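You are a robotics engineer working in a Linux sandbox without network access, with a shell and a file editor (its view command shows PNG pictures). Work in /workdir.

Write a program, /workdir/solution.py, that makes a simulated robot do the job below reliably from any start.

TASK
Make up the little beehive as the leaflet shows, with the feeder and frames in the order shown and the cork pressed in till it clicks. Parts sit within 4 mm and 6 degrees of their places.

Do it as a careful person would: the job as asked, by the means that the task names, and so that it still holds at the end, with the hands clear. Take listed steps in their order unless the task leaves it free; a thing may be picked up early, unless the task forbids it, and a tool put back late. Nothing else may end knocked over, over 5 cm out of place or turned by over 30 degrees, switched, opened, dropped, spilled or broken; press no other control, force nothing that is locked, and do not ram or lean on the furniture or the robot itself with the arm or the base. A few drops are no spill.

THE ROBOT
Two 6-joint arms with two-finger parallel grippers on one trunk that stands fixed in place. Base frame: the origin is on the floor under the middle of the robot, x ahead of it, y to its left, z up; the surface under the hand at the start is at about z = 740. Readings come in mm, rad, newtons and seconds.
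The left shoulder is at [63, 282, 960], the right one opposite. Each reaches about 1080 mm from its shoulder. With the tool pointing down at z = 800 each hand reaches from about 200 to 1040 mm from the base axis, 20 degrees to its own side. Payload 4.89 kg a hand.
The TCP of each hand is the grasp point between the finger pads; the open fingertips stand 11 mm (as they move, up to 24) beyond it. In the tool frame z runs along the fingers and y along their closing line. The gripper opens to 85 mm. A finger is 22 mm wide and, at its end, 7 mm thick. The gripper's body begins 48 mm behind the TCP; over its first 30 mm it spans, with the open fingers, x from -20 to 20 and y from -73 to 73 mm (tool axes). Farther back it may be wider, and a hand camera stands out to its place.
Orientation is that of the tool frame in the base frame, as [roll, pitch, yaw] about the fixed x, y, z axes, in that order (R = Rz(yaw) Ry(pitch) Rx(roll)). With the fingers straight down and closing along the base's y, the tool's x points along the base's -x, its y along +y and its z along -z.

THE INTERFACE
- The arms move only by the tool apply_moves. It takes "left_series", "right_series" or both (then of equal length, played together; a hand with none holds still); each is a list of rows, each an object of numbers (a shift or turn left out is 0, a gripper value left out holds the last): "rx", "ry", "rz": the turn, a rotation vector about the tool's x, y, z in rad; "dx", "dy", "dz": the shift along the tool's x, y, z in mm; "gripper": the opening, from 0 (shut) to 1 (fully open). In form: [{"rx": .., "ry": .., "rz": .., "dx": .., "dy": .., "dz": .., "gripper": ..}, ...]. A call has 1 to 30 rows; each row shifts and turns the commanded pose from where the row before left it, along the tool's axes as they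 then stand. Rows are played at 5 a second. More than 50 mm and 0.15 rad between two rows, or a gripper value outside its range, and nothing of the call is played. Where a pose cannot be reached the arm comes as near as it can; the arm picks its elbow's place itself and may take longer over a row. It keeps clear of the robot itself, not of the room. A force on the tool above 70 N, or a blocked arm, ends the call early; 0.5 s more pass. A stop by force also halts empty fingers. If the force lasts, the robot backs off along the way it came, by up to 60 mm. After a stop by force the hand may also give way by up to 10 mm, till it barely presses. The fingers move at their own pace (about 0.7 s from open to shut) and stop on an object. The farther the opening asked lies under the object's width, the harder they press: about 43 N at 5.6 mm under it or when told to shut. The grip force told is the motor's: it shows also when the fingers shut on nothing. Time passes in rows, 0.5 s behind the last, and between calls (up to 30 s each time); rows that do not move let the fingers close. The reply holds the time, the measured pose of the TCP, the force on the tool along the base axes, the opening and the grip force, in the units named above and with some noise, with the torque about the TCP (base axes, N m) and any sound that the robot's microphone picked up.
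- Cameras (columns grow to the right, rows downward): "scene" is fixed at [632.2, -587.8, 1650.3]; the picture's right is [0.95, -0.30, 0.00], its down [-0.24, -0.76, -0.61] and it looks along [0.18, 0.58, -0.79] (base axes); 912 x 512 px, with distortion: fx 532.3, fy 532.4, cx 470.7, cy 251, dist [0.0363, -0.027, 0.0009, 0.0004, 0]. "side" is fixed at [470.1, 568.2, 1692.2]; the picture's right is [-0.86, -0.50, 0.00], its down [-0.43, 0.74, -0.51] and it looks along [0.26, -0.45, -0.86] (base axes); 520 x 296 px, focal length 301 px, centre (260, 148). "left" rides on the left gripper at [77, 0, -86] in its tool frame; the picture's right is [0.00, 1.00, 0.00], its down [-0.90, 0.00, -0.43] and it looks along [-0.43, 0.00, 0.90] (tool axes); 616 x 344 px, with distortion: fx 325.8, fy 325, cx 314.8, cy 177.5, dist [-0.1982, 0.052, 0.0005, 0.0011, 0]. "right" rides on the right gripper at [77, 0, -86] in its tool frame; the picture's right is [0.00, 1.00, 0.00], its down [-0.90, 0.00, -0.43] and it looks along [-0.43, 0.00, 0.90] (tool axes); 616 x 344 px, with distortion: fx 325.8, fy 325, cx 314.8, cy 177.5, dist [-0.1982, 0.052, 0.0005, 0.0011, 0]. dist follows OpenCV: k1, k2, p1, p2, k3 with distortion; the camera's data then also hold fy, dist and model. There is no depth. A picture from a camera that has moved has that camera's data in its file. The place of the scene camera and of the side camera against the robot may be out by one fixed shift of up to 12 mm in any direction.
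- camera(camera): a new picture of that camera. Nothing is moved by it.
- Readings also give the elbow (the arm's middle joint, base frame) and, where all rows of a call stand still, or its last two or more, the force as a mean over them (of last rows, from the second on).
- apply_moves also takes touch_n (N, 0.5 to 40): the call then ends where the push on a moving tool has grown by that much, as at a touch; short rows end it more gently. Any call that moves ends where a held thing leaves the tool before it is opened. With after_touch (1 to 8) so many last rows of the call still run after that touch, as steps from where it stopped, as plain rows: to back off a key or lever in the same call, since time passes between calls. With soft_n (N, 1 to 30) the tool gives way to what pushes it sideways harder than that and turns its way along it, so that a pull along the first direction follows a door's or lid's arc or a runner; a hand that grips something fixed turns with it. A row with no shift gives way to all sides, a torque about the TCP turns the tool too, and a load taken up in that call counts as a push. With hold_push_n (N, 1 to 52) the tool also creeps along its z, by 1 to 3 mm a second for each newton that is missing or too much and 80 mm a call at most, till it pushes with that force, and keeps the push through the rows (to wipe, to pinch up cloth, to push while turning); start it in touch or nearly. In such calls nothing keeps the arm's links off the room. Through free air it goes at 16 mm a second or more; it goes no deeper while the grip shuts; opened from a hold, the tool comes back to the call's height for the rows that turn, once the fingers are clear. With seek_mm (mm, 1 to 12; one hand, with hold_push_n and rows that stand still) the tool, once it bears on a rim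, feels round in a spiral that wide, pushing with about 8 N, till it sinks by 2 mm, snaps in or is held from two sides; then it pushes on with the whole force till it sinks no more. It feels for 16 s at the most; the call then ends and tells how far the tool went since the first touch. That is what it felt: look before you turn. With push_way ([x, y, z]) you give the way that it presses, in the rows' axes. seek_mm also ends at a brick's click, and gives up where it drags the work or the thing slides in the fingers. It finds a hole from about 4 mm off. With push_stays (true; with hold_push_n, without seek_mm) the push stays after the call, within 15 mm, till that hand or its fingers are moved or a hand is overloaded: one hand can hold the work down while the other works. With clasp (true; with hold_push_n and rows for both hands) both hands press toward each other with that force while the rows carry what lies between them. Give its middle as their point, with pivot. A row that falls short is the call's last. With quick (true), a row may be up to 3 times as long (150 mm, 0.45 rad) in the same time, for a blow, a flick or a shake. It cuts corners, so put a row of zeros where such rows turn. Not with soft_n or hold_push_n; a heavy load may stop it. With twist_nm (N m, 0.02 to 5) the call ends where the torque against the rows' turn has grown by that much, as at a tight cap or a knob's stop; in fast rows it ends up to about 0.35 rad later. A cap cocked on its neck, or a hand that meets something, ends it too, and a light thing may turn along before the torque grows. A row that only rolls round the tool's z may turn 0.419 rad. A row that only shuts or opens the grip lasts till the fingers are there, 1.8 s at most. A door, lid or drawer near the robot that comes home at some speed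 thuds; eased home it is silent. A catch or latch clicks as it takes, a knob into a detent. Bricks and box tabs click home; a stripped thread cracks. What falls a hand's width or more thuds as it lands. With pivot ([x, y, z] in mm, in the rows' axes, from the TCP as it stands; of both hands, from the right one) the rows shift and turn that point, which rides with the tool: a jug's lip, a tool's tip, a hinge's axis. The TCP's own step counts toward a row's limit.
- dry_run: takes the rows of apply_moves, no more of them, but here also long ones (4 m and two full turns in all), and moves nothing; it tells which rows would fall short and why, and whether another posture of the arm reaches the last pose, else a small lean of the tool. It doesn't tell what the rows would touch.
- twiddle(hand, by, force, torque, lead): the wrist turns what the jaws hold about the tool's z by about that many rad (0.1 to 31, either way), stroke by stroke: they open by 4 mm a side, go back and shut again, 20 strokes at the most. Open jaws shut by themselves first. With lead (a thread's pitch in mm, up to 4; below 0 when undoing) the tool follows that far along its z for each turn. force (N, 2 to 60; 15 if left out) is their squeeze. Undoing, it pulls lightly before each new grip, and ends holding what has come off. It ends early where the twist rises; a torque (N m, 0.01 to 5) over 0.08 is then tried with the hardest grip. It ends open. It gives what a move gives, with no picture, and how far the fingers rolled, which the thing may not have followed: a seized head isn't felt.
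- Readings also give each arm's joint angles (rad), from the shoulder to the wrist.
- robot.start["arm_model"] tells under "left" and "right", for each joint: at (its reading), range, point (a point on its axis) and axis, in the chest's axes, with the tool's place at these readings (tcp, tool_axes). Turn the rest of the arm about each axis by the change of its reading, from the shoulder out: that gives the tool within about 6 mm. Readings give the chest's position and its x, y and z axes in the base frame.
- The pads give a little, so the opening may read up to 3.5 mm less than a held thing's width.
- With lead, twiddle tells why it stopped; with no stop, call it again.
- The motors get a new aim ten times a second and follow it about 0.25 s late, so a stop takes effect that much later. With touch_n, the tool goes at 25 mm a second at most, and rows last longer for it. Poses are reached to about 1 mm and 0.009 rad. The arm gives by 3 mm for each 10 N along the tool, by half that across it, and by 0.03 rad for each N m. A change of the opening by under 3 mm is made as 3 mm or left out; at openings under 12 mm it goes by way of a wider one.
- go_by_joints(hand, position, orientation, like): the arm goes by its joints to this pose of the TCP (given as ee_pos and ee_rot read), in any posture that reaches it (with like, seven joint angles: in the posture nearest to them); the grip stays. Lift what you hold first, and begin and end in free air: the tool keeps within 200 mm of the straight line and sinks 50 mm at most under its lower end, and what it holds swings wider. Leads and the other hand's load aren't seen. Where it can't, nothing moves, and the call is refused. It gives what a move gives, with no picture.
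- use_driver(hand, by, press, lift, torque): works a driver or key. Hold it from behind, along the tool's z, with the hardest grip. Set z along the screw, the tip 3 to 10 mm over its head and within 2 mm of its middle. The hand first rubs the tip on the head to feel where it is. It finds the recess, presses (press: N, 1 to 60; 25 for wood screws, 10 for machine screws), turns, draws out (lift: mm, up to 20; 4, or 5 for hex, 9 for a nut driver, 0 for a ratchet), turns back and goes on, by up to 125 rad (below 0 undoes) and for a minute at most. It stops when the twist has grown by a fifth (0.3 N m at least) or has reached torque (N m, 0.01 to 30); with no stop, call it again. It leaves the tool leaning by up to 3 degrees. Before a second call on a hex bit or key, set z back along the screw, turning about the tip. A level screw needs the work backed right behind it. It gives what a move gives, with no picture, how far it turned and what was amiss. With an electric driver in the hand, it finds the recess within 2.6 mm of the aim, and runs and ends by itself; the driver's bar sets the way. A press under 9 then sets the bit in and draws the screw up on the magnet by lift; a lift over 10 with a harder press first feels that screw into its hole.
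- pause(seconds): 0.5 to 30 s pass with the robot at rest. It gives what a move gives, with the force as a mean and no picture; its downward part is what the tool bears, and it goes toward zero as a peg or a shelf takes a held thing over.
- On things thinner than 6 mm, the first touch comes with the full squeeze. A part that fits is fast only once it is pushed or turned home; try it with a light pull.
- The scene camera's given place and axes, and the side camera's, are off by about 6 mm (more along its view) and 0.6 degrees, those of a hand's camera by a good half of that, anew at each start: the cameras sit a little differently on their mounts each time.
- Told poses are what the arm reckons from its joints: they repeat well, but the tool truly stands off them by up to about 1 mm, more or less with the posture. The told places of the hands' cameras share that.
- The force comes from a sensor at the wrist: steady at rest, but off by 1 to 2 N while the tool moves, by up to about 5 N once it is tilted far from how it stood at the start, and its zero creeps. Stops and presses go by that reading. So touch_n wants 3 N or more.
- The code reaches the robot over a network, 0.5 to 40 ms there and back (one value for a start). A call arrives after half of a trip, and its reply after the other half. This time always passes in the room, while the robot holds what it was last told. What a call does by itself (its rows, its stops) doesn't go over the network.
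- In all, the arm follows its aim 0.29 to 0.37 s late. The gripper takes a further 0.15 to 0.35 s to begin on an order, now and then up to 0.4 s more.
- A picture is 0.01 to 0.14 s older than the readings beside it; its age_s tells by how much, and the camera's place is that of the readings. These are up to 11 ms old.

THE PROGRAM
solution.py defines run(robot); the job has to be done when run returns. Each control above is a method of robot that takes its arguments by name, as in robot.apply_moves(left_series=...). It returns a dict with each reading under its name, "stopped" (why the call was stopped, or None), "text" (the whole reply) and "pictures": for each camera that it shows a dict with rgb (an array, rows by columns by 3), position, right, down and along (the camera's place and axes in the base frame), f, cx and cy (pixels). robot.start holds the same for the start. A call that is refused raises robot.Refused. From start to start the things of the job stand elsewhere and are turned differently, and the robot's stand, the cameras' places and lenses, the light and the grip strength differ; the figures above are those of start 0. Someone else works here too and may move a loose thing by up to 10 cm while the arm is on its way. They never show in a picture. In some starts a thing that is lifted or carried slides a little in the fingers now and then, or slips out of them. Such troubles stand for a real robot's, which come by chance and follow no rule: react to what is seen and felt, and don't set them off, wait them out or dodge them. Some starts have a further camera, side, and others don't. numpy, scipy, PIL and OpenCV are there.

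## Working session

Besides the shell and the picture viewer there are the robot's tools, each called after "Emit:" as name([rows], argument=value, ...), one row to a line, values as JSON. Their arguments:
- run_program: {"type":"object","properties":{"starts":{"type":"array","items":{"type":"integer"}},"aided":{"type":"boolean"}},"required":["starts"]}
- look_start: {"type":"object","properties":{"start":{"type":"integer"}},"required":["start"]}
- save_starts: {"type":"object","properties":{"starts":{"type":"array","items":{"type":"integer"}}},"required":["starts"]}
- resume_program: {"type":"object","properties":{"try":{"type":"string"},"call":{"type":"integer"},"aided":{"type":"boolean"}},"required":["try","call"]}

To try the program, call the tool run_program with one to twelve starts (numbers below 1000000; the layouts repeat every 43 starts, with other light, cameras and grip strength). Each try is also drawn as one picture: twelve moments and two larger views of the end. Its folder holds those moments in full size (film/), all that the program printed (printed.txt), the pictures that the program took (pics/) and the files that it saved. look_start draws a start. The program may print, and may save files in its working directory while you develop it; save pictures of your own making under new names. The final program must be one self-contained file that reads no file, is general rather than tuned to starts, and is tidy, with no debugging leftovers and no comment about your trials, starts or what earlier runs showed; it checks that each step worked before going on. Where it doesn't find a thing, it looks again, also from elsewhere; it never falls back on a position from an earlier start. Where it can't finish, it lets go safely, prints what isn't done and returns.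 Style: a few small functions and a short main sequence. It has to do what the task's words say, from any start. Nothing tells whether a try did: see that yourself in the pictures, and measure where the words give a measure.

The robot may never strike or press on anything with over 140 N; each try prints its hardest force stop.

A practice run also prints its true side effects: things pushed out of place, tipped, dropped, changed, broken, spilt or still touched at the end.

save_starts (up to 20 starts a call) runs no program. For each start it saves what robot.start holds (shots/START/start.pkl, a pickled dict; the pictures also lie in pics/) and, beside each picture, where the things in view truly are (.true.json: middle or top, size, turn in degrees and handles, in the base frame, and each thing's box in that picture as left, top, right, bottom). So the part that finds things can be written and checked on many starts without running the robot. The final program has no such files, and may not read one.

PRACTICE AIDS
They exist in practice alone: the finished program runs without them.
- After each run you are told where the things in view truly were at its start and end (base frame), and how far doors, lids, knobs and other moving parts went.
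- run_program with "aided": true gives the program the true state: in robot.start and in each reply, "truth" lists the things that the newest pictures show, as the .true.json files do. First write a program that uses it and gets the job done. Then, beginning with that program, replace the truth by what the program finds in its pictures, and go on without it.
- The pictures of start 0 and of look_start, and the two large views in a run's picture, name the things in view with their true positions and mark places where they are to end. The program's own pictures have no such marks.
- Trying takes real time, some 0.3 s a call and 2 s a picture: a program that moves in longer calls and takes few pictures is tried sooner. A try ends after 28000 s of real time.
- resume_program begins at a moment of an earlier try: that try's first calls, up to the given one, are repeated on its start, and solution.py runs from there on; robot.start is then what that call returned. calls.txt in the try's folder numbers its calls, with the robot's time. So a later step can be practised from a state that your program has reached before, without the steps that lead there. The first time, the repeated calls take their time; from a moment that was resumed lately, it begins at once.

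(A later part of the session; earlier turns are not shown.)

```bash
cd /workdir && cat src/d_arm.py src/e_see.py
```

```text
# ---------------------------------------------------------------- the arms

SIDE = {"left": 1, "right": -1}
DOWN = pose(ry=180)
PADS = pose((0, 0, 15))
CAMERA, SIGHT = np.array([77.0, 0.0, -86.0]), np.array([-0.24, 0, 0.97])
UPPER_ARM, FOREARM = 425.0, 392.0


def arm_base(hand):
    return np.array([60.0, 420.0 * SIDE[hand], 960.0])


def fingertip(opening):
    """How far the fingertips stand beyond the TCP."""
    return np.sqrt(57.15 ** 2 - (opening / 2 - 5.2) ** 2) - 32.7


@lru_cache(maxsize=None)
def gripper(opening):
    h, tip = opening / 2, fingertip(opening)
    knee = -70 - 0.2 * opening
    links = [(h + 2, tip - 38), (h + 16, tip - 38), (h + 32, tip - 46), (69, knee + 3), (66, knee - 8), (6, -80)]
    return Shape(black=[
        *mirror(1, box(11, (h, h + 7.5), (tip - 38, tip)), box(7.5, (h + 7.5, h + 14), (tip - 38, tip - 6.5)),
                along_x(18, links)),
        box(20, 40, (-100, -48)), disc(39, (-170, -98), 8), box((-56, -30), 18, (-122, -82)),
        box((38, 99), 17, (-126, -88))])


class Posture:
    """The arm's stand for a tool pose: its spare reach, wrist roll and link places."""

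    def __init__(self, hand, T):
        base, z = arm_base(hand), T[:3, 2]
        hub = T[:3, 3] - 242 * z
        away = hub - base
        self.bearing = heading(away) + SIDE[hand] * np.degrees(np.arcsin(min(1, 134 / norm(away[:2]))))
        self.ahead = np.array([np.cos(np.radians(self.bearing)), np.sin(np.radians(self.bearing)), 0])
        across = np.array([-self.ahead[1], self.ahead[0], 0])
        out = unit(np.cross(z, across))
        wrist = hub - 100 * out
        end = wrist + 134 * SIDE[hand] * across
        stretch = norm(end - base)
        self.spare = UPPER_ARM + FOREARM - stretch
        self.roll = heading([-T[:3, 0] @ out, T[:3, 1] @ out])
        self.fine = self.spare > 4 and stretch > 230 and abs(self.roll) < 169 and abs(z @ across) < 0.9
        line = (end - base) / stretch
        along = min(UPPER_ARM, (stretch ** 2 + UPPER_ARM ** 2 - FOREARM ** 2) / (2 * stretch))
        elbow = base + along * line + np.sqrt(UPPER_ARM ** 2 - along ** 2) * np.cross(line, across)
        self.links = np.vstack([np.linspace(hub + 60 * z, hub - 25 * z, 3), np.linspace(hub, wrist - 25 * out, 4),
                                np.linspace(wrist, end, 4), np.linspace(end, elbow, 10)])


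def tool_pose(p, yaw, z=-UP):
    return shifted(swing(-UP, z) @ pose(rz=yaw) @ DOWN, p)


def view_pose(target, distance, bearing, slant):
    """The tool pose from which the hand's camera sees the target, clear of the fingers."""
    line, T = apply(pose(ry=-slant, rz=bearing), -UP), tool_pose((0, 0, 0), bearing)
    T = swing(apply(T, unit(SIGHT)), line) @ T
    return shifted(T, target - distance * line - apply(T, CAMERA))


def tool_yaw(hand, T):
    """The tool's yaw, in the turn that the wrist's roll allows."""
    posture = Posture(hand, T)
    near = posture.bearing - posture.roll
    yaw = heading((inv(swing(-UP, T[:3, 2])) @ T @ DOWN)[:2, 0])
    return near + (yaw - near + 180) % 360 - 180


def between(hand, A, B, step=32):
    """The poses that lead smoothly from A to B, one a row."""
    a, b = tool_yaw(hand, A), tool_yaw(hand, B)
    turn = abs(b - a) + angle(A[:3, 2], B[:3, 2])
    count = int(max(norm(B[:3, 3] - A[:3, 3]) / step, turn / min(5.5, step / 3))) + 1
    shares = np.arange(1, count + 1) / count
    shares -= 0.4 * np.sin(2 * np.pi * shares) / (2 * np.pi)
    return [tool_pose((1 - t) * A[:3, 3] + t * B[:3, 3], (1 - t) * a + t * b, unit((1 - t) * A[:3, 2] + t * B[:3, 2]))
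            for t in shares]


def through(hand, stops, step=32):
    return [T for A, B in zip(stops, stops[1:]) for T in between(hand, A, B, step)]


# ---------------------------------------------------------------- pictures

# Each colour as log red and log blue over green, how far these stray, and its range of log green.
COLOURS = {"pine": (0.18, -0.32, 0.05, 4.95, 6), "steel": (0.08, -0.12, 0.12, 4, 6), "red": (0.78, -0.26, 0.15, 4, 6),
           "green": (-0.33, -0.22, 0.12, 4, 6), "white": (0.05, -0.07, 0.06, 4.9, 6), "grey": (0.05, -0.07, 0.06, 4.6, 6),
           "brown": (0.34, -0.34, 0.05, 4.45, 4.9), "yellow": (0.15, -0.6, 0.08, 4.9, 6), "cork": (0.27, -0.38, 0.04, 4.85, 6),
           "comb": (0.22, -0.4, 0.15, 3, 6)}


def tint(shades):
    return shades - shades[..., 1:2]


def likeness(shades, colour, doubt):
    """From 0 to 1: how much these log colours look like the named one."""
    red, blue, stray, dark, bright = COLOURS[colour]
    off = np.sum((tint(shades) - np.float32([red, 0, blue])) ** 2, -1) / (stray ** 2 + doubt ** 2)
    return np.exp(-0.5 * (off + ((shades[..., 1] - shades[..., 1].clip(dark, bright)) / 0.2) ** 2))


def clearness(contrast):
    return np.clip((contrast - 0.05) / 0.15, 0, 1) * (0.6 + np.minimum(contrast, 0.4))


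def sample(image, pixels):
    pixels = pixels.astype(np.float32)
    return cv2.remap(image, pixels[..., 0], pixels[..., 1], cv2.INTER_LINEAR, borderValue=0)


class Thing:
    """A part or an obstacle, and where it is believed to be. While it is held, hold is the tool's pose in its frame."""

    def __init__(self, name, shape, T=None):
        self.name, self.shape, self.pose = name, shape, T
        self.leeway, self.hold, self.failed = LEVEL, None, []

    @property
    def middle(self):
        return apply(self.pose, self.shape.middle)

    @property
    def pivot(self):
        """The frame in which the thing's leeway is given."""
        return pose(self.middle) if self.hold is None else self.pose @ self.hold @ PADS

    def nudge(self, x):
        self.pose = self.pivot @ twist(x) @ inv(self.pivot) @ self.pose

    def hides(self, eye, points):
        rays, to = unit(points - eye), self.middle - eye
        near = (to @ to - np.maximum(rays @ to, 0) ** 2) < self.shape.radius ** 2
        if near.any():
            back = inv(self.pose)
            near[near] = self.shape.hides(apply(back, eye), apply(back, points[near]))
        return near


class Lens:
    """What has been learnt about a hand camera: its error on the mount and its colour cast."""

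    def __init__(self):
        self.mount, self.leeway, self.cast, self.doubt = np.eye(4), MOUNT, np.zeros(3, np.float32), 0.07

    def nudge(self, x):
        self.mount = self.mount @ twist(x)


class View:
    """One picture of a hand camera, with the fingers masked out."""

    def __init__(self, picture, lens, tool, opening):
        self.lens, self.tool, self.told = lens, tool, np.eye(4)
        axes = np.array([picture["right"], picture["down"], picture["along"]]).T
        self.told[:3, :3], self.told[:3, 3] = Rotation.from_matrix(axes).as_matrix(), picture["position"]
        self.focal = np.array([picture["f"], picture.get("fy", picture["f"])])
        self.centre = np.array([picture["cx"], picture["cy"]]) - 0.5
        self.distortion = picture.get("dist", np.zeros(5))
        self.image = np.log(cv2.GaussianBlur(picture["rgb"].astype(np.float32), (0, 0), 0.6) + 25)
        fingers = np.zeros(self.image.shape[:2], np.uint8)
        for solid in gripper(round(opening)).solids["black"][:6]:
            cv2.fillConvexPoly(fingers, cv2.convexHull(self.project(apply(tool, solid)).astype(np.int32)), 1)
        self.free = 1 - cv2.dilate(fingers, np.ones((9, 9))).astype(np.float32)

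    @property
    def pose(self):
        return self.told @ self.lens.mount

    def project(self, points):
        q = apply(inv(self.pose), points)
        x, y = (q[..., i] / np.maximum(q[..., 2], 1) for i in (0, 1))
        k1, k2, p1, p2, k3 = self.distortion
        r = np.minimum(x * x + y * y, 3)
        bulge = 1 + r * (k1 + r * (k2 + r * k3))
        return self.centre + self.focal * np.stack([x * bulge + 2 * p1 * x * y + p2 * (r + 2 * x * x),
                                                    y * bulge + 2 * p2 * x * y + p1 * (r + 2 * y * y)], -1)

    def shows(self, points, others):
        """The indices of the points that lie in the picture and behind none of the other things."""
        seen = np.flatnonzero(sample(self.free, self.project(points)[None])[0] > 0.99) if len(points) else []
        for other in others:
            if len(seen):
                seen = seen[~other.hides(self.pose[:3, 3], points[seen])]
        return seen

    def skin(self, thing, others):
        """The log colours that the picture has on the thing, and the colours due there."""
        points, colours = thing.shape.seen_skin(apply(inv(thing.pose), self.pose[:3, 3]), thing.pose[2, :3])
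        points = apply(thing.pose, points)
        seen = self.shows(points, others)
        if not len(seen):
            return np.zeros((0, 3)), colours[:0]
        return sample(self.image, self.project(points[seen])[None])[0] - self.lens.cast, colours[seen]


class Edges:
    """A thing's edge points in one view, with the picture's contrast along their normals."""

    def __init__(self, view, thing, others, reach):
        edges = thing.shape.seen_edges(apply(inv(thing.pose), view.pose[:3, 3]))
        edges = edges[view.shows(apply(thing.pose, edges[:, 0]), others)]
        self.view, self.thing, self.reach, self.count = view, thing, reach, len(edges)
        if not self.count:
            return
        points = apply(thing.pose, edges[:, 0])
        pixels = view.project(points)
        along = unit(view.project(apply(thing.pose, edges[:, 0] + edges[:, 1])) - pixels)
        normal = along[:, ::-1] * (1, -1)
        self.steps = np.arange(-reach - 1, reach + 1.1, 0.5)
        line = pixels[:, None] + normal[:, None] * self.steps[:, None]
        light = np.exp(sum(sample(view.image, line + k * along[:, None]) for k in (-1.5, 0, 1.5)) / 3)
        free, brightest = sample(view.free, line) > 0.99, cv2.dilate(light, np.ones((1, 11)))[:, 2:-2]
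        self.contrast = 1.2 * norm((light[:, 4:] - light[:, :-4]) / brightest, axis=2) * (free[:, 4:] & free[:, :-4])
        self.steps = self.steps[2:-2]
        pull = np.stack([np.sum(normal * (view.project(points + 0.1 * e) - pixels), 1) for e in np.eye(3)], 1) / 0.1
        self.by_thing = self.rates(thing.pivot, points, pull)
        self.by_mount = -self.rates(view.pose, points, pull)

    @staticmethod
    def rates(frame, points, pull):
        """How many pixels each edge point moves for a twist in the frame."""
        pull = pull @ frame[:3, :3]
        return np.c_[pull, np.cross(apply(inv(frame), points), pull)]

    def peaks(self):
        """How far off each point the likeliest edge lies, and how clear that edge is."""
        a, b, c = self.contrast[:, :-2], self.contrast[:, 1:-1], self.contrast[:, 2:]
        offsets = self.steps[1:-1] + 0.25 * np.clip((a - c) / (a - 2 * b + c - 1e-6), -1, 1)
        clear = clearness(b) * (b >= a) * (b > c) * (a * c > 0)
        best = np.arange(self.count), (clear * np.exp(-(offsets / self.reach) ** 2)).argmax(1)
        return offsets[best], clear[best]
```

```bash
cd /workdir && cat src/f_fit.py src/g_plan.py
```

```text
# ---------------------------------------------------------------- fitting models to pictures

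def leeway(shift, height, tilt, turn):
    """How far a pose may be off, as the spread of a twist."""
    return np.r_[shift, shift, height, np.radians([tilt, tilt, turn])]


LEVEL = leeway(12, 0.02, 0.01, 6)
SNUG = leeway(2, 0.02, 0.01, 1)
LOOSE = leeway(10, 6, 5, 6)
MOUNT = leeway(3, 4, 0.5, 0.5)
FIRM = np.r_[3, 0.5, 0.05, np.radians([0.05, 0.05, 0.6])]
SLID = np.r_[5, 0.6, 4, np.radians([1.5, 5, 1.5])]


def edges_of(things, views, scene, reach):
    found = (Edges(view, thing, [other for other in scene if other is not thing], reach)
             for thing in things for view in views)
    return [edges for edges in found if edges.count]


def adjust(things, views, scene, reaches, lenses=()):
    """Moves the things, and the given cameras on their mounts, till the models' edges lie on the pictures'."""
    unknowns = [*things, *lenses]
    spread = np.concatenate([u.leeway for u in unknowns])
    moved = np.concatenate([np.zeros(6) for _ in things] + [untwist(lens.mount) for lens in lenses])
    for reach in reaches:
        rates, offsets, clear = [np.zeros((0, len(spread)))], [[]], [[]]
        for edges in edges_of(things, views, scene, reach):
            rates.append(np.hstack([edges.by_thing * (u is edges.thing) + edges.by_mount * (u is edges.view.lens)
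                                    for u in unknowns]))
            for column, values in zip((offsets, clear), edges.peaks()):
                column.append(values)
        rates, offsets, clear = map(np.concatenate, (rates, offsets, clear))
        step = np.zeros(len(spread))
        for _ in range(5):
            weighted = rates.T * clear / (1 + (3 * (offsets - rates @ step) / reach) ** 2)
            step = np.linalg.solve(weighted @ rates + np.diag(4 / spread ** 2), weighted @ offsets - 4 * moved / spread ** 2)
        moved += step
        for unknown, x in zip(unknowns, step.reshape(-1, 6)):
            unknown.nudge(x)


def lock_on(thing, views, scene, reach=14):
    """Moves the thing, within its leeway, to where most of its edges meet edges of the pictures."""
    found = edges_of([thing], views, scene, reach)
    if not found:
        return
    every = sum(edges.count for edges in found) // 700 + 1
    rates = np.vstack([edges.by_thing for edges in found])[::every]
    clear = clearness(np.vstack([edges.contrast for edges in found])[::every])
    clear = np.pad(np.maximum(clear - clear.mean(1, keepdims=True), 0), ((0, 0), (1, 1)))
    best, chance = np.zeros((1, 6)), np.random.default_rng(0)
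    for share in (1, 0.5, 0.3, 0.15, 0.08):
        trials = np.vstack([best, best[chance.integers(len(best), size=1200)]
                            + share * thing.leeway * chance.normal(size=(1200, 6))])
        cells = (2 * (rates @ trials.T + reach) + 1.5).clip(0, clear.shape[1] - 1).astype(int)
        scores = np.take_along_axis(clear, cells, 1).mean(0) - 0.002 * np.sum((trials / thing.leeway) ** 2, 1)
        best = trials[np.argsort(-scores)[:int(8 + 40 * share)]]
    thing.nudge(best[0])


def agreement(thing, views, scene):
    """From 0 to 1: how well the pictures bear out the thing's edges and colours where it is believed to be."""
    hits, likes = [np.zeros(8)], [np.zeros(2)]
    for edges in edges_of([thing], views, scene, 3):
        offsets, clear = edges.peaks()
        hits.append(clear * np.exp(-(offsets / 1.3) ** 2))
        shades, colours = edges.view.skin(thing, [other for other in scene if other is not thing])
        likes += [likeness(shades[colours == c], c, edges.view.lens.doubt) for c in set(colours)]
    return np.sqrt(np.concatenate(hits).mean() * max(np.concatenate(likes).mean(), 0.3 * (thing.name == "hive")))


class Maps:
    """The pictures laid onto level planes: how edges run there and which colours show."""
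    CELL = 4.0

    def __init__(self, views, low, high):
        self.views, self.layers = views, {}
        self.grid = np.mgrid[low[0]:high[0]:self.CELL, low[1]:high[1]:self.CELL].transpose(1, 2, 0)

    def layer(self, height, colour):
        if (height, colour) not in self.layers:
            total, weight = 0, 0.3
            for view in self.views:
                pixels = view.project(np.dstack([self.grid, np.full(self.grid.shape[:2], height)]))
                shades = cv2.GaussianBlur(sample(view.image, pixels), (3, 3), 0.6) - view.lens.cast
                seen = cv2.erode(np.floor(sample(view.free, pixels)), np.ones((5, 5)))
                dx, dy = np.gradient(shades, axis=(0, 1))
                run = np.stack([dx * dx - dy * dy, 2 * dx * dy]).sum(3) / (np.sum(dx * dx + dy * dy, 2) + 0.02)
                total = total + seen * np.stack([*run, likeness(shades, colour, view.lens.doubt)])
                weight = weight + seen
            self.layers[height, colour] = [cv2.GaussianBlur(m, (3, 3), 0.7) for m in total / weight]
        return self.layers[height, colour]

    def search(self, shape, stance, turns, count):
        """The likeliest poses of a shape that stands so, but anywhere and turned by any of these."""
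        eye = apply(inv(stance), 1e4 * UP)
        edges, (skin, colours) = shape.seen_edges(eye), shape.seen_skin(eye, stance[2, :3])
        colour = max(set(colours), key=list(colours).count)
        points, runs = apply(stance, edges[:, 0]), edges[:, 1] @ stance[:3, :3].T
        levels = np.where(abs(runs[:, 2]) < 0.1, points[:, 2].round(), np.nan)
        heights = sorted(set(levels[levels > 0]), key=lambda h: -np.sum(levels == h))[:3]
        pick = np.flatnonzero(np.isin(levels, heights))
        pick = pick[::len(pick) // 70 + 1]
        skin = apply(stance, skin[colours == colour][::len(skin) // 30 + 1])
        pad, size = int(2 * shape.radius / self.CELL), self.grid.shape[:2]
        layers = {h: np.pad(self.layer(h, colour), ((0, 0), (pad, pad), (pad, pad))) for h in heights}

        def shifted_layer(point):
            i, j = (point[:2] / self.CELL).round().astype(int) + pad
            return layers[min(heights, key=lambda h: abs(h - point[2]))][:, i:i + size[0], j:j + size[1]]

        peaks = []
        for turn in turns:
            R = pose(rz=turn)
            across = 2 * np.radians(turn + 90) + 2 * np.arctan2(runs[pick, 1], runs[pick, 0])
            lined = sum(cv2.addWeighted(m[0], np.cos(a), m[1], np.sin(a), 0)
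                        for m, a in zip(map(shifted_layer, apply(R, points[pick])), across)) / len(pick)
            score = lined * sum(shifted_layer(p)[2] for p in apply(R, skin)) / len(skin)
            cells = np.argwhere((score == cv2.dilate(score, np.ones((7, 7)))) & (score > 0.3 * score.max()))
            peaks += [(score[i, j], *self.grid[i, j], turn) for i, j in cells]
        best = []
        for peak in sorted(peaks, reverse=True):
            if len(best) < count and all(np.abs(np.subtract(peak, b)[1:]).max() > 14 for b in best):
                best.append(peak)
        return [pose((x, y, 0), rz=turn) @ stance for _, x, y, turn in best]


def resting(shape, rx=0, ry=0, height=TABLE):
    """The stance of a shape that is turned so and lies on a level at this height."""
    T = pose(rx=rx, ry=ry) @ pose(-shape.middle)
    return shifted(T, (height - apply(T, shape.corners)[:, 2].min()) * UP)


def gap(shape, T, things):
    """About how far a shape at this pose keeps from the things."""
    least = 30.0
    for thing in things:
        if norm(apply(T, shape.middle) - thing.middle) < shape.radius + thing.shape.radius + least:
            relative = inv(thing.pose) @ T
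            least = thing.shape.nearest(apply(relative, shape.points), least)
            least = shape.nearest(apply(inv(relative), thing.shape.points), least)
    return least


def best_fit(thing, guesses, views, others, spread, reach=14):
    """Fits the thing from each guess, with this leeway. Gives the best agreement and its pose."""
    best, trial = (0, None), copy(thing)
    trial.leeway = spread
    for trial.pose in guesses:
        lock_on(trial, views, others, reach)
        adjust([trial], views, others, (min(reach // 3, 8), 3))
        score = agreement(trial, views, others)
        if score > best[0] and gap(trial.shape, trial.pose, others) > -4:
            best = score, trial.pose
    return best


def resting_fit(thing, guesses, views, others, reach=14):
    """The best fit at a guess's height and tilt, unless a part clearly lies otherwise."""
    level = best_fit(thing, guesses, views, others, LEVEL, reach)
    if thing.shape not in GRASPS or level[0] > 0.8:
        return level
    loose = best_fit(thing, guesses + [level[1]] * (level[1] is not None), views, others, LOOSE, reach)
    return loose if loose[0] > level[0] + 0.07 else level


# ---------------------------------------------------------------- grasps

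class Grasp:
    """A pinch on a part. hold is the tool's pose in the part's frame; a rough one only serves to move it aside."""

    def __init__(self, hold, width, play, cost, rough):
        self.hold, self.width, self.cost, self.rough = hold, width, cost, rough
        self.openings = width + 2 * play, width + play + 2, width + 4

    def at(self, hold):
        """The same pinch after the part has shifted in the fingers."""
        moved = copy(self)
        moved.hold, moved.openings = hold, list(self.openings)
        return moved


def pinches(point, axes, width, play, shifts, leans, rolls=(0,), cost=0, rough=False):
    """Pinches whose fingertips reach down to the point. axes is the tool's turn; shifts along its x have costs."""
    for flip, (shift, dearer), lean, roll in product((0, 180), shifts.items(), leans, rolls):
        back = 11 * abs(np.sin(np.radians(lean))) + (width / 2 + 8) * abs(np.sin(np.radians(roll)))
        hold = (shifted(axes, point) @ pose(rz=flip) @ pose((shift, 0, -back), rx=roll) @ pose(ry=lean)
                @ pose((0, 0, -fingertip(width))))
        yield Grasp(hold, width + round(abs(roll) / 6), play, cost + dearer + (lean / 20) ** 2 + abs(roll) / 3,
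                    rough or roll != 0)


def both_ways(*angles):
    return [0, *angles, *(-a for a in angles)]


def round_pinches(height, width, leans, **more):
    return [g for turn in range(0, 180, 15)
            for g in pinches((0, 0, height), pose(rz=turn) @ DOWN, width, 9, {0: 0}, leans, **more)]


def frame_pinches():
    """By the top bar from above or aslant, and by a lug or through the feeder's window where the frame lies flat."""
    across, bar = pose(rz=90) @ DOWN, np.array([0, 0, -5])
    found = [*pinches((0, 0, -11), across, 20, 7, {14: 0, 0: 1, -14: 2, 34: 3, -34: 4}, both_ways(10, 20, 30, 40))]
    for roll in both_ways(16, 24, 32, 40, 48)[1:]:
        slant = across @ pose(rx=roll)
        found += pinches(bar + 9 * slant[:3, 2], slant, 22, 7, {0: 0, 30: 1, -30: 1}, both_ways(15, 30),
                         cost=4 + abs(roll) / 6, rough=True)
    for side in (1, -1):
        flat = pose(ry=-90 * side) @ pose(rz=90)
        found += pinches(bar + (-7.5 * side, 0, 0), flat, 10, 9, {73: 0, -73: 0}, both_ways(12, 24, 36),
                         both_ways(10, 20), rough=True)
        found += pinches(bar + (4 * side, 0, 0), flat, 10, 4, {0: 2, 30: 3, -30: 3}, [0], rough=True)
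    return found


GRASPS = {
    BAR: [*pinches((0, 0, 2.5), DOWN, 14, 8, {40: 0, 62: 1, 0: 3, -40: 3, -62: 4, 84: 4, -84: 5},
                   both_ways(8, 16, 24, 36, 48), both_ways(12, 20, 26))],
    BODY: [g for y in (75, -75) for g in pinches((0, y, 83), DOWN, 14, 10, {0: 0}, both_ways(10, 20, 30))],
    CROWN: round_pinches(8, 44, both_ways(12, 24)),
    CORK: round_pinches(14.5, 32, both_ways(12, 24)) + round_pinches(4, 32, both_ways(24, 32, 40, 48), rough=True),
    ROOF: [*pinches((0, 0, 67), DOWN, 18, 9, {0: 0}, both_ways(10, 20, 30))],
    **dict.fromkeys(FRAMES, frame_pinches())}


# ---------------------------------------------------------------- room and routes

BACK = pose((0, 0, -34))


def lowest(shape, T):
    return apply(T, shape.corners)[:, 2].min()


def room(hand, T, opening, things):
    """How far the gripper and the arm keep from the table and the things; negative also out of reach."""
    posture, shape = Posture(hand, T), gripper(round(opening))
    if not posture.fine:
        return -1
    links = [thing.shape.nearest(apply(inv(thing.pose), posture.links), 90) for thing in things]
    least = min(min([posture.links[:, 2].min() - TABLE, *links]) - 55, lowest(shape, T) - TABLE)
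    return min(least, gap(shape, T, things)) if least > 0 else least


def headway(shape, T, things):
    """How high a shape must rise straight up from this pose to come clear; None if it is pinned."""
    for rise in range(8, 170, 8):
        space = gap(shape, shifted(T, rise * UP), things)
        if space < -2.5:
            return None
        if space > 14 and rise > 20:
            break
    return rise


@lru_cache(maxsize=None)
def openings(shape, grasp):
    """Those openings of a grasp at which the fingers stand clear of the part itself."""
    itself = [Thing("", shape, np.eye(4))]
    return [w for w in grasp.openings if gap(gripper(w), grasp.hold, itself) > 0.8]


class Site:
    """A pose where a part is to be taken or left, among the other things."""

    def __init__(self, shape, T, others):
        self.shape, self.pose, self.others, self.costs = shape, T, others, {}

    @cached_property
    def rise(self):
        return headway(self.shape, self.pose, self.others)

    def opening(self, hand, grasp):
        """The opening with which the hand best comes here or leaves, and the room that it then has."""
        T = self.pose @ grasp.hold
        widths = openings(self.shape, grasp) if isinstance(grasp.openings, tuple) else grasp.openings
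        options = [(w, min(room(hand, U, w, self.others) for U in (T, T @ BACK))) for w in widths]
        return max(options, key=lambda option: min(option[1], 2) + 0.01 * option[0], default=(0, -1))

    def cost(self, hand, grasp):
        """How awkward the grasp is here; infinite if there is no reach or no room for it."""
        if (hand, grasp) not in self.costs:
            T, cost = self.pose @ grasp.hold, np.inf
            if Posture(hand, T).fine and self.rise and room(hand, T, grasp.width, self.others) > 0:
                top, space = shifted(T, self.rise * UP), self.opening(hand, grasp)[1]
                if space > 0 and min(room(hand, U, grasp.width, self.others) for U in (top, (T + top) / 2)) > 1:
                    cost = 4 / (space + 1) + 12 / Posture(hand, top).spare + max(0, abs(Posture(hand, T).roll) - 140) / 15
            self.costs[hand, grasp] = cost
        return self.costs[hand, grasp]


def outline(shape, T):
    return cv2.convexHull(apply(T, shape.corners)[:, :2].astype(np.float32))[:, 0]


def spare_sites(shape, stance, area, things):
    """Free places within the area of the table, the roomy ones near the robot first."""
    low = area.min(0) - 200
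    free = np.zeros((np.ptp(area, axis=0)[::-1].astype(int) + 400) // 4, np.uint8)
    for corners, value in [(area, 1), *((outline(thing.shape, thing.pose), 0) for thing in things)]:
        cv2.fillConvexPoly(free, ((corners - low) / 4).round().astype(np.int32), value)
    space = 4 * cv2.distanceTransform(free, cv2.DIST_L2, 3).T
    spots = np.mgrid[50:len(space) - 50:6, 50:len(space.T) - 50:6].reshape(2, -1).T
    places = []
    for turn in range(0, 360, 15):
        cells = spots[:, None] + (apply(pose(rz=turn) @ stance, shape.points[::4])[:, :2] / 4).round().astype(int)
        for (x, y), least in zip(low + 4 * spots, space[cells[..., 0], cells[..., 1]].min(1)):
            if least > 14:
                places.append((x + abs(y) / 2 - 4 * min(least, 50), pose((x, y, 0), rz=turn) @ stance))
    return [Site(shape, T, things) for _, T in sorted(places, key=lambda place: place[0])]


def climb(hand, T, height, inward):
    """Poses from T up by the height, drawn toward the shoulder by so much and as far as the reach demands."""
    poses, way, drawn = [T], unit((arm_base(hand) - T[:3, 3]) * (1, 1, 0)), 0
    for rise in np.linspace(0, height, 5)[1:] if height > 1 else ():
        while drawn < 250 and Posture(hand, shifted(T, rise * UP + drawn * way)).spare < 10:
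            drawn += 8
        poses.append(shifted(T, rise * UP + drawn * way))
    return poses[::1 if drawn else 4] + [shifted(poses[-1], inward * way)] * (inward > 0)


def route(hand, A, B, opening, things, load=None, above=0):
    """The stops on a clear way from A over the tops of the things to B, as a list to above B and one down to it."""
    hanging = [(gripper(round(opening)), np.eye(4))] + ([(load.shape, inv(load.hold))] if load else [])
    ceiling = max(apply(t.pose, t.shape.corners)[:, 2].max() for t in things if t.shape is not LEAFLET) + 25

    def space(T):
        return min([room(hand, T, opening, things)] + [min(gap(shape, T @ offset, things), lowest(shape, T @ offset) - TABLE)
                                                       for shape, offset in hanging[1:]])

    least = min(4, space(A) - 0.8, space(B) - 0.8)
    for extra, inward in sorted(product((0, 40, 100, 180), (0, 50, 120, 220)), key=sum):
        rises = [ceiling + extra - min(lowest(shape, T @ offset) for shape, offset in hanging) for T in (A, B)]
        up, down = climb(hand, A, rises[0], inward), climb(hand, B, max(rises[1], above), inward)
        if all(Posture(hand, T).spare > 0 and space(T) > least for T in through(hand, up + down[::-1], 24)):
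            return up[1:] + down[-1:], down[-2::-1]
    return None


# ---------------------------------------------------------------- choosing the next move

class Job:
    """One pick and place. targets() gives the sites that would do; a final job ends in the hive."""

    def __init__(self, part, hand, grasp, source, targets, final, cost):
        self.part, self.hand, self.grasp, self.source = part, hand, grasp, source
        self.targets, self.final, self.cost = targets, final, cost


def picks(part, source, rough):
    """The best few ways to take the part at the source, as (cost, hand, grasp)."""
    found = []
    for grasp in sorted(GRASPS[part.shape], key=lambda g: g.cost):
        if len(found) > 11 and grasp.cost > min(way[0] for way in found):
            break
        for hand in SIDE if rough or not grasp.rough else ():
            cost = grasp.cost + source.cost(hand, grasp) + 3 * part.failed.count((hand, grasp))
            found += [(cost, hand, grasp)] * bool(cost < np.inf)
    return sorted(found, key=lambda way: way[0])


def direct_job(part, source, goals):
    best = None
    for grasp in sorted(GRASPS[part.shape], key=lambda g: g.cost):
        if best and grasp.cost > best.cost - 1:
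            break
        for hand in SIDE if not grasp.rough else ():
            cost = grasp.cost + source.cost(hand, grasp) + 3 * part.failed.count((hand, grasp))
            if cost < (best.cost if best else np.inf):
                order = sorted(goals, key=lambda goal: goal.cost(hand, grasp))
                cost += order[0].cost(hand, grasp)
                if cost < (best.cost if best else np.inf):
                    best = Job(part, hand, grasp, source, order.copy, True, cost)
    return best


def aside_job(part, source, area, helps):
    """A job that takes the part to a spare place of which helps() approves; upright if that can be done."""
    ways = picks(part, source, True)[:8]
    lying = [resting(part.shape, ry=90)] * bool(source.pose[2, 2] < 0.5)
    for stance in [resting(part.shape), *lying] if ways else ():
        sites, helpful = spare_sites(part.shape, stance, area, source.others)[:1200], lru_cache(None)(helps)
        for cost, hand, grasp in ways:
            def targets(hand=hand, grasp=grasp):
                return (site for site in sites if site.cost(hand, grasp) < 3 and helpful(site))
            if next(targets(), None):
                return Job(part, hand, grasp, source, targets, False, cost + 4)
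    return None


def next_job(part, goal_poses, things, loose, area):
    """The part's way into the hive, or a move that opens that way: of itself, or of a part that hinders."""
    def site(thing, T, *without):
        return Site(thing.shape, T, [other for other in things if other is not thing and other not in without])

    def easy(spare):
        job = direct_job(part, spare, goals)
        return job and job.cost < 8

    source, goals = site(part, part.pose), [site(part, T) for T in goal_poses]
    job = direct_job(part, source, goals)
    if not job or job.cost > 9:
        job = min(filter(None, [job, aside_job(part, source, area, easy)]), key=lambda j: j.cost, default=None)
    if job and job.cost < 22:
        return job
    for other in sorted(loose, key=lambda other: norm(other.middle - part.middle))[1:5]:
        freed = site(part, part.pose, other)
        for cost, hand, grasp in picks(part, freed, True)[:1]:
            def away(spare):
                return Site(part.shape, part.pose, freed.others + [Thing("", other.shape, spare.pose)]).cost(hand, grasp) < cost + 1
            clearing = cost < 16 and aside_job(other, site(other, other.pose), area, away)
            if clearing:
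                return clearing
    return job
```

```bash
cd /workdir && cat src/h_hand.py src/i_bench.py
```

```text
# ---------------------------------------------------------------- the hands

class Stuck(Exception):
    """A step did not work out."""


def check(worked, trouble):
    if not worked:
        raise Stuck(trouble)


class Hand:
    """One arm with its gripper, its camera and the part that it holds."""

    def __init__(self, robot, name):
        self.robot, self.name, self.reply = robot, name, robot.start
        self.lens, self.load = Lens(), None
        self.rest = tool_pose((380, 540 * SIDE[name], 1120), 0)

    @property
    def pose(self):
        return pose(self.reply[f"{self.name}_ee_pos"], *np.degrees(self.reply[f"{self.name}_ee_rot"]))

    @property
    def opening(self):
        return self.reply[f"{self.name}_opening"]

    def play(self, rows, **options):
        """Plays the rows. Tells whether they all ran."""
        for first in range(0, len(rows), 30):
            self.reply = self.robot.apply_moves(**{f"{self.name}_series": rows[first:first + 30]}, **options)
            if self.load:
                self.load.pose = self.pose @ inv(self.load.hold)
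            if self.reply["stopped"]:
                return False
        return True

    def move(self, stops, step=32, **options):
        """Moves through the stops. Tells whether it got there untouched."""
        poses = [self.pose, *through(self.name, [self.pose, *stops], step)]
        rows = [dict(zip(("dx", "dy", "dz", "rx", "ry", "rz"), untwist(inv(A) @ B).tolist()))
                for A, B in zip(poses, poses[1:])]
        return self.play(rows + [{}, {}], **options)

    def creep(self, stops, touch=5):
        """Moves slowly through the stops, where nothing is to be touched."""
        check(self.move(stops, 10, touch_n=touch), "something was in the way")

    def settle(self, T):
        for _ in range(3):
            off = untwist(inv(self.pose) @ T)
            if norm(off[:3]) > 0.4 or norm(off[3:]) > 0.004:
                self.creep([T])
        check(norm(self.pose[:3, 3] - T[:3, 3]) < 2, "the arm fell short")

    def open(self, width):
        self.play([{"gripper": width / 85}])

    def look(self):
        return View(self.robot.camera(camera=self.name)["pictures"][self.name], self.lens, self.pose, self.opening)

    def travel(self, T, things, above=0):
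        """Goes over the things till it is above T. Gives the stops that lead down to T, or None if it has no way."""
        way = route(self.name, self.pose, T, self.opening, [t for t in things if t is not self.load], self.load, above)
        if way:
            check(self.move(way[0]), "the arm was stopped on its way")
        return way and [way[0][-1], *way[1]]

    def go(self, T, things):
        down = self.travel(T, things)
        if down and norm(self.pose[:3, 3] - T[:3, 3]) > 3:
            self.creep(down[1:])
        return bool(down)

    def park(self, things):
        if norm(self.pose[:3, 3] - self.rest[:3, 3]) > 10 and not (things and self.go(self.rest, things)):
            self.move(climb(self.name, self.pose, self.rest[2, 3] - self.pose[2, 3], 0)[1:], 10, touch_n=20)
            self.move([self.rest])

    def view(self, target, distance, turn, things):
        """A picture of the target from about this angle round it, if there is a way to take one."""
        ahead = heading(target - arm_base(self.name))
        for slant, share in product((36, 46, 24), (1, 0.5, 0)):
            T = view_pose(target, distance, ahead + share * turn, slant)
            if room(self.name, T, self.opening, things) > 20 and self.go(T, things):
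                return [self.look()]
        return []


# ---------------------------------------------------------------- knowing the table

FOUND = 0.3
FIELD = (340, -700), (1300, 700)
SURVEY = [((560, 380), 0, 6), ((940, 360), 0, 24), ((880, 40), -15, 28), ((600, 40), -20, 8)]


class Hive(Thing):
    """The floor with all that has been built on it."""

    def __init__(self):
        super().__init__("hive", FLOOR)
        self.seats = {FLOOR: np.eye(4)}

    def add(self, part):
        self.seats[part.shape] = seat = inv(self.pose) @ part.pose
        solids = {colour: list(group) for colour, group in self.shape.solids.items()}
        for colour, group in part.shape.solids.items():
            solids.setdefault(colour, []).extend(apply(seat, solid) for solid in group)
        self.shape = Shape(**solids)
        self.shape.shade_below(self.shape.high[2] - 45)


def misfit(shape, A, B):
    """How far two poses of a shape lie apart, in mm or, if that is more, in degrees."""
    axes = (2,) if shape is CORK else (0, 1, 2)
    return max(norm(apply(A - B, shape.middle)), *(angle(A[:3, k], B[:3, k]) for k in axes))


def refind(thing, views, others, reach=14):
    """Corrects the thing's pose by the views, which are also searched round about. Tells how far it has moved."""
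    before, maps = thing.pose, Maps(views, thing.middle - 130 - thing.shape.radius, thing.middle + 130 + thing.shape.radius)
    turns = [0] if thing.shape is CORK else range(-40, 41, 4)
    guesses = [before, *maps.search(thing.shape, shifted(before, -thing.middle * (1, 1, 0)), turns, 4)]
    score, T = best_fit(thing, guesses, views, others, LEVEL, reach)
    check(score > FOUND, f"the {thing.name} was not where it had been")
    thing.pose = T
    return misfit(thing.shape, before, T)


def spot(thing, maps, found):
    """The agreement and the pose of the thing's likeliest place on the table, among those already found."""
    shape, views = thing.shape, maps.views
    holders = [other.pose for other in found if other.shape is HOLDER and shape in FRAMES]
    slots = [T @ pose((44 * k, 0, 109)) for T in holders for k in range(-2, 3)]
    held = best_fit(thing, [T for T in slots if gap(shape, T, found) > -4], views, found, LEVEL)
    if held[0] > 0.45:
        return held
    turns = {"cork": [0], "hive": range(0, 360, 4), "leaflet": range(-150, -30, 3)}.get(thing.name, range(0, 180, 4))
    guesses = maps.search(shape, resting(shape), turns, 4)
    if shape in FRAMES:
        guesses += [G @ pose(shape.middle) @ pose(rx=turn) @ pose(-shape.middle)
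                    for G in maps.search(shape, resting(shape, ry=90), range(0, 360, 5), 3) for turn in (0, 180)]
    if shape is LEAFLET:
        guesses = [G @ pose((k, 0, 0)) for G in guesses for k in range(-168, 169, 24)]
    guesses += [thing.pose] * (thing.pose is not None)
    return max(held, resting_fit(thing, guesses, views, found), key=lambda fit: fit[0])


class Bench:
    """The two hands, and the things on the table as far as they are known."""

    def __init__(self, robot):
        self.hands, self.hive, self.area, self.surveys = {name: Hand(robot, name) for name in SIDE}, Hive(), None, 0
        self.known = False
        self.loose = [Thing(step.name, step.shape) for step in STEPS]
        self.fixtures = [self.hive, Thing("holder", HOLDER), Thing("leaflet", LEAFLET)]

    @property
    def things(self):
        return [thing for thing in self.fixtures + self.loose if thing.pose is not None]

    def others(self, *things):
        return [thing for thing in self.things if thing not in things]

    def partner(self, hand):
        return next(other for other in self.hands.values() if other is not hand)

    def take(self, name):
        """The named hand, with the other one out of its way."""
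        self.partner(self.hands[name]).park(self.things)
        return self.hands[name]

    def overview(self):
        """Pictures of the whole table, each time from somewhat other places."""
        views, aside = [], (0, 12, -12)[self.surveys % 3]
        for name, side in SIDE.items():
            self.hands[name].park(self.things)
            hand = self.take(name)
            for (x, y), bearing, slant in SURVEY:
                hand.move([view_pose((x - abs(aside), (y + 3 * aside) * side, TABLE), 520, (bearing + aside) * side, slant)])
                views.append(hand.look())
        self.surveys += 1
        return views

    def unmoved(self, views):
        """The things that the views plainly show where they were."""
        found = []
        for thing in self.things:
            score, T = best_fit(thing, [thing.pose], views, self.others(thing), SNUG)
            if score > (0.72 if thing.shape is BAR else 0.55):
                thing.pose = T
                found.append(thing)
        return found

    def identify(self, names, views, found):
        maps = Maps(views, *FIELD)
        for thing in [t for name in names for t in self.fixtures + self.loose if t.name == name and t not in found]:
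            score, T = spot(thing, maps, found)
            thing.pose = T if score > FOUND else None
            if score > FOUND:
                found.append(thing)

    def calibrate(self, views, things):
        """Learns each camera's error on its mount from the things' edges, and its colour cast from the floor's wood."""
        lenses = [hand.lens for hand in self.hands.values()]
        adjust(things, views, things, (8, 6, 4, 3, 2), lenses)
        for lens in lenses:
            seen = [view.skin(self.hive, [t for t in things if t is not self.hive]) for view in views if view.lens is lens]
            wood = np.vstack([shades[colours == "pine"] for shades, colours in seen])
            if len(wood):
                lens.cast, lens.doubt = lens.cast + np.float32(np.median(tint(wood), 0) - (0.18, 0, -0.32)), 0.02

    def survey(self):
        """Finds all things anew. The first time, it also learns the cameras and the extent of the table."""
        views = self.overview()
        found = self.unmoved(views)
        self.identify(("body", "roof", "hive", "holder", "crown board"), views, found)
        check(self.hive in found, "the hive was not found")
        if self.area is None:
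            self.calibrate(views, found)
        self.identify(("leaflet", "honey frame", "brood frame", "feeder", "entrance bar", "cork"), views, found)
        if self.area is None:
            for name, turn in product(reversed(SIDE), (-70, 70)):
                views += self.take(name).view(self.hive.middle, 300, turn, found)
            self.calibrate(views, [thing for thing in found if thing.shape is not LEAFLET])
            self.area = cv2.convexHull(np.vstack([outline(t.shape, t.pose) for t in found if t.shape is not LEAFLET]))[:, 0]
        missing = [thing.name for thing in self.fixtures + self.loose if thing.pose is None]
        check(not missing, f"not found: {', '.join(missing)}")
        self.known = True
```

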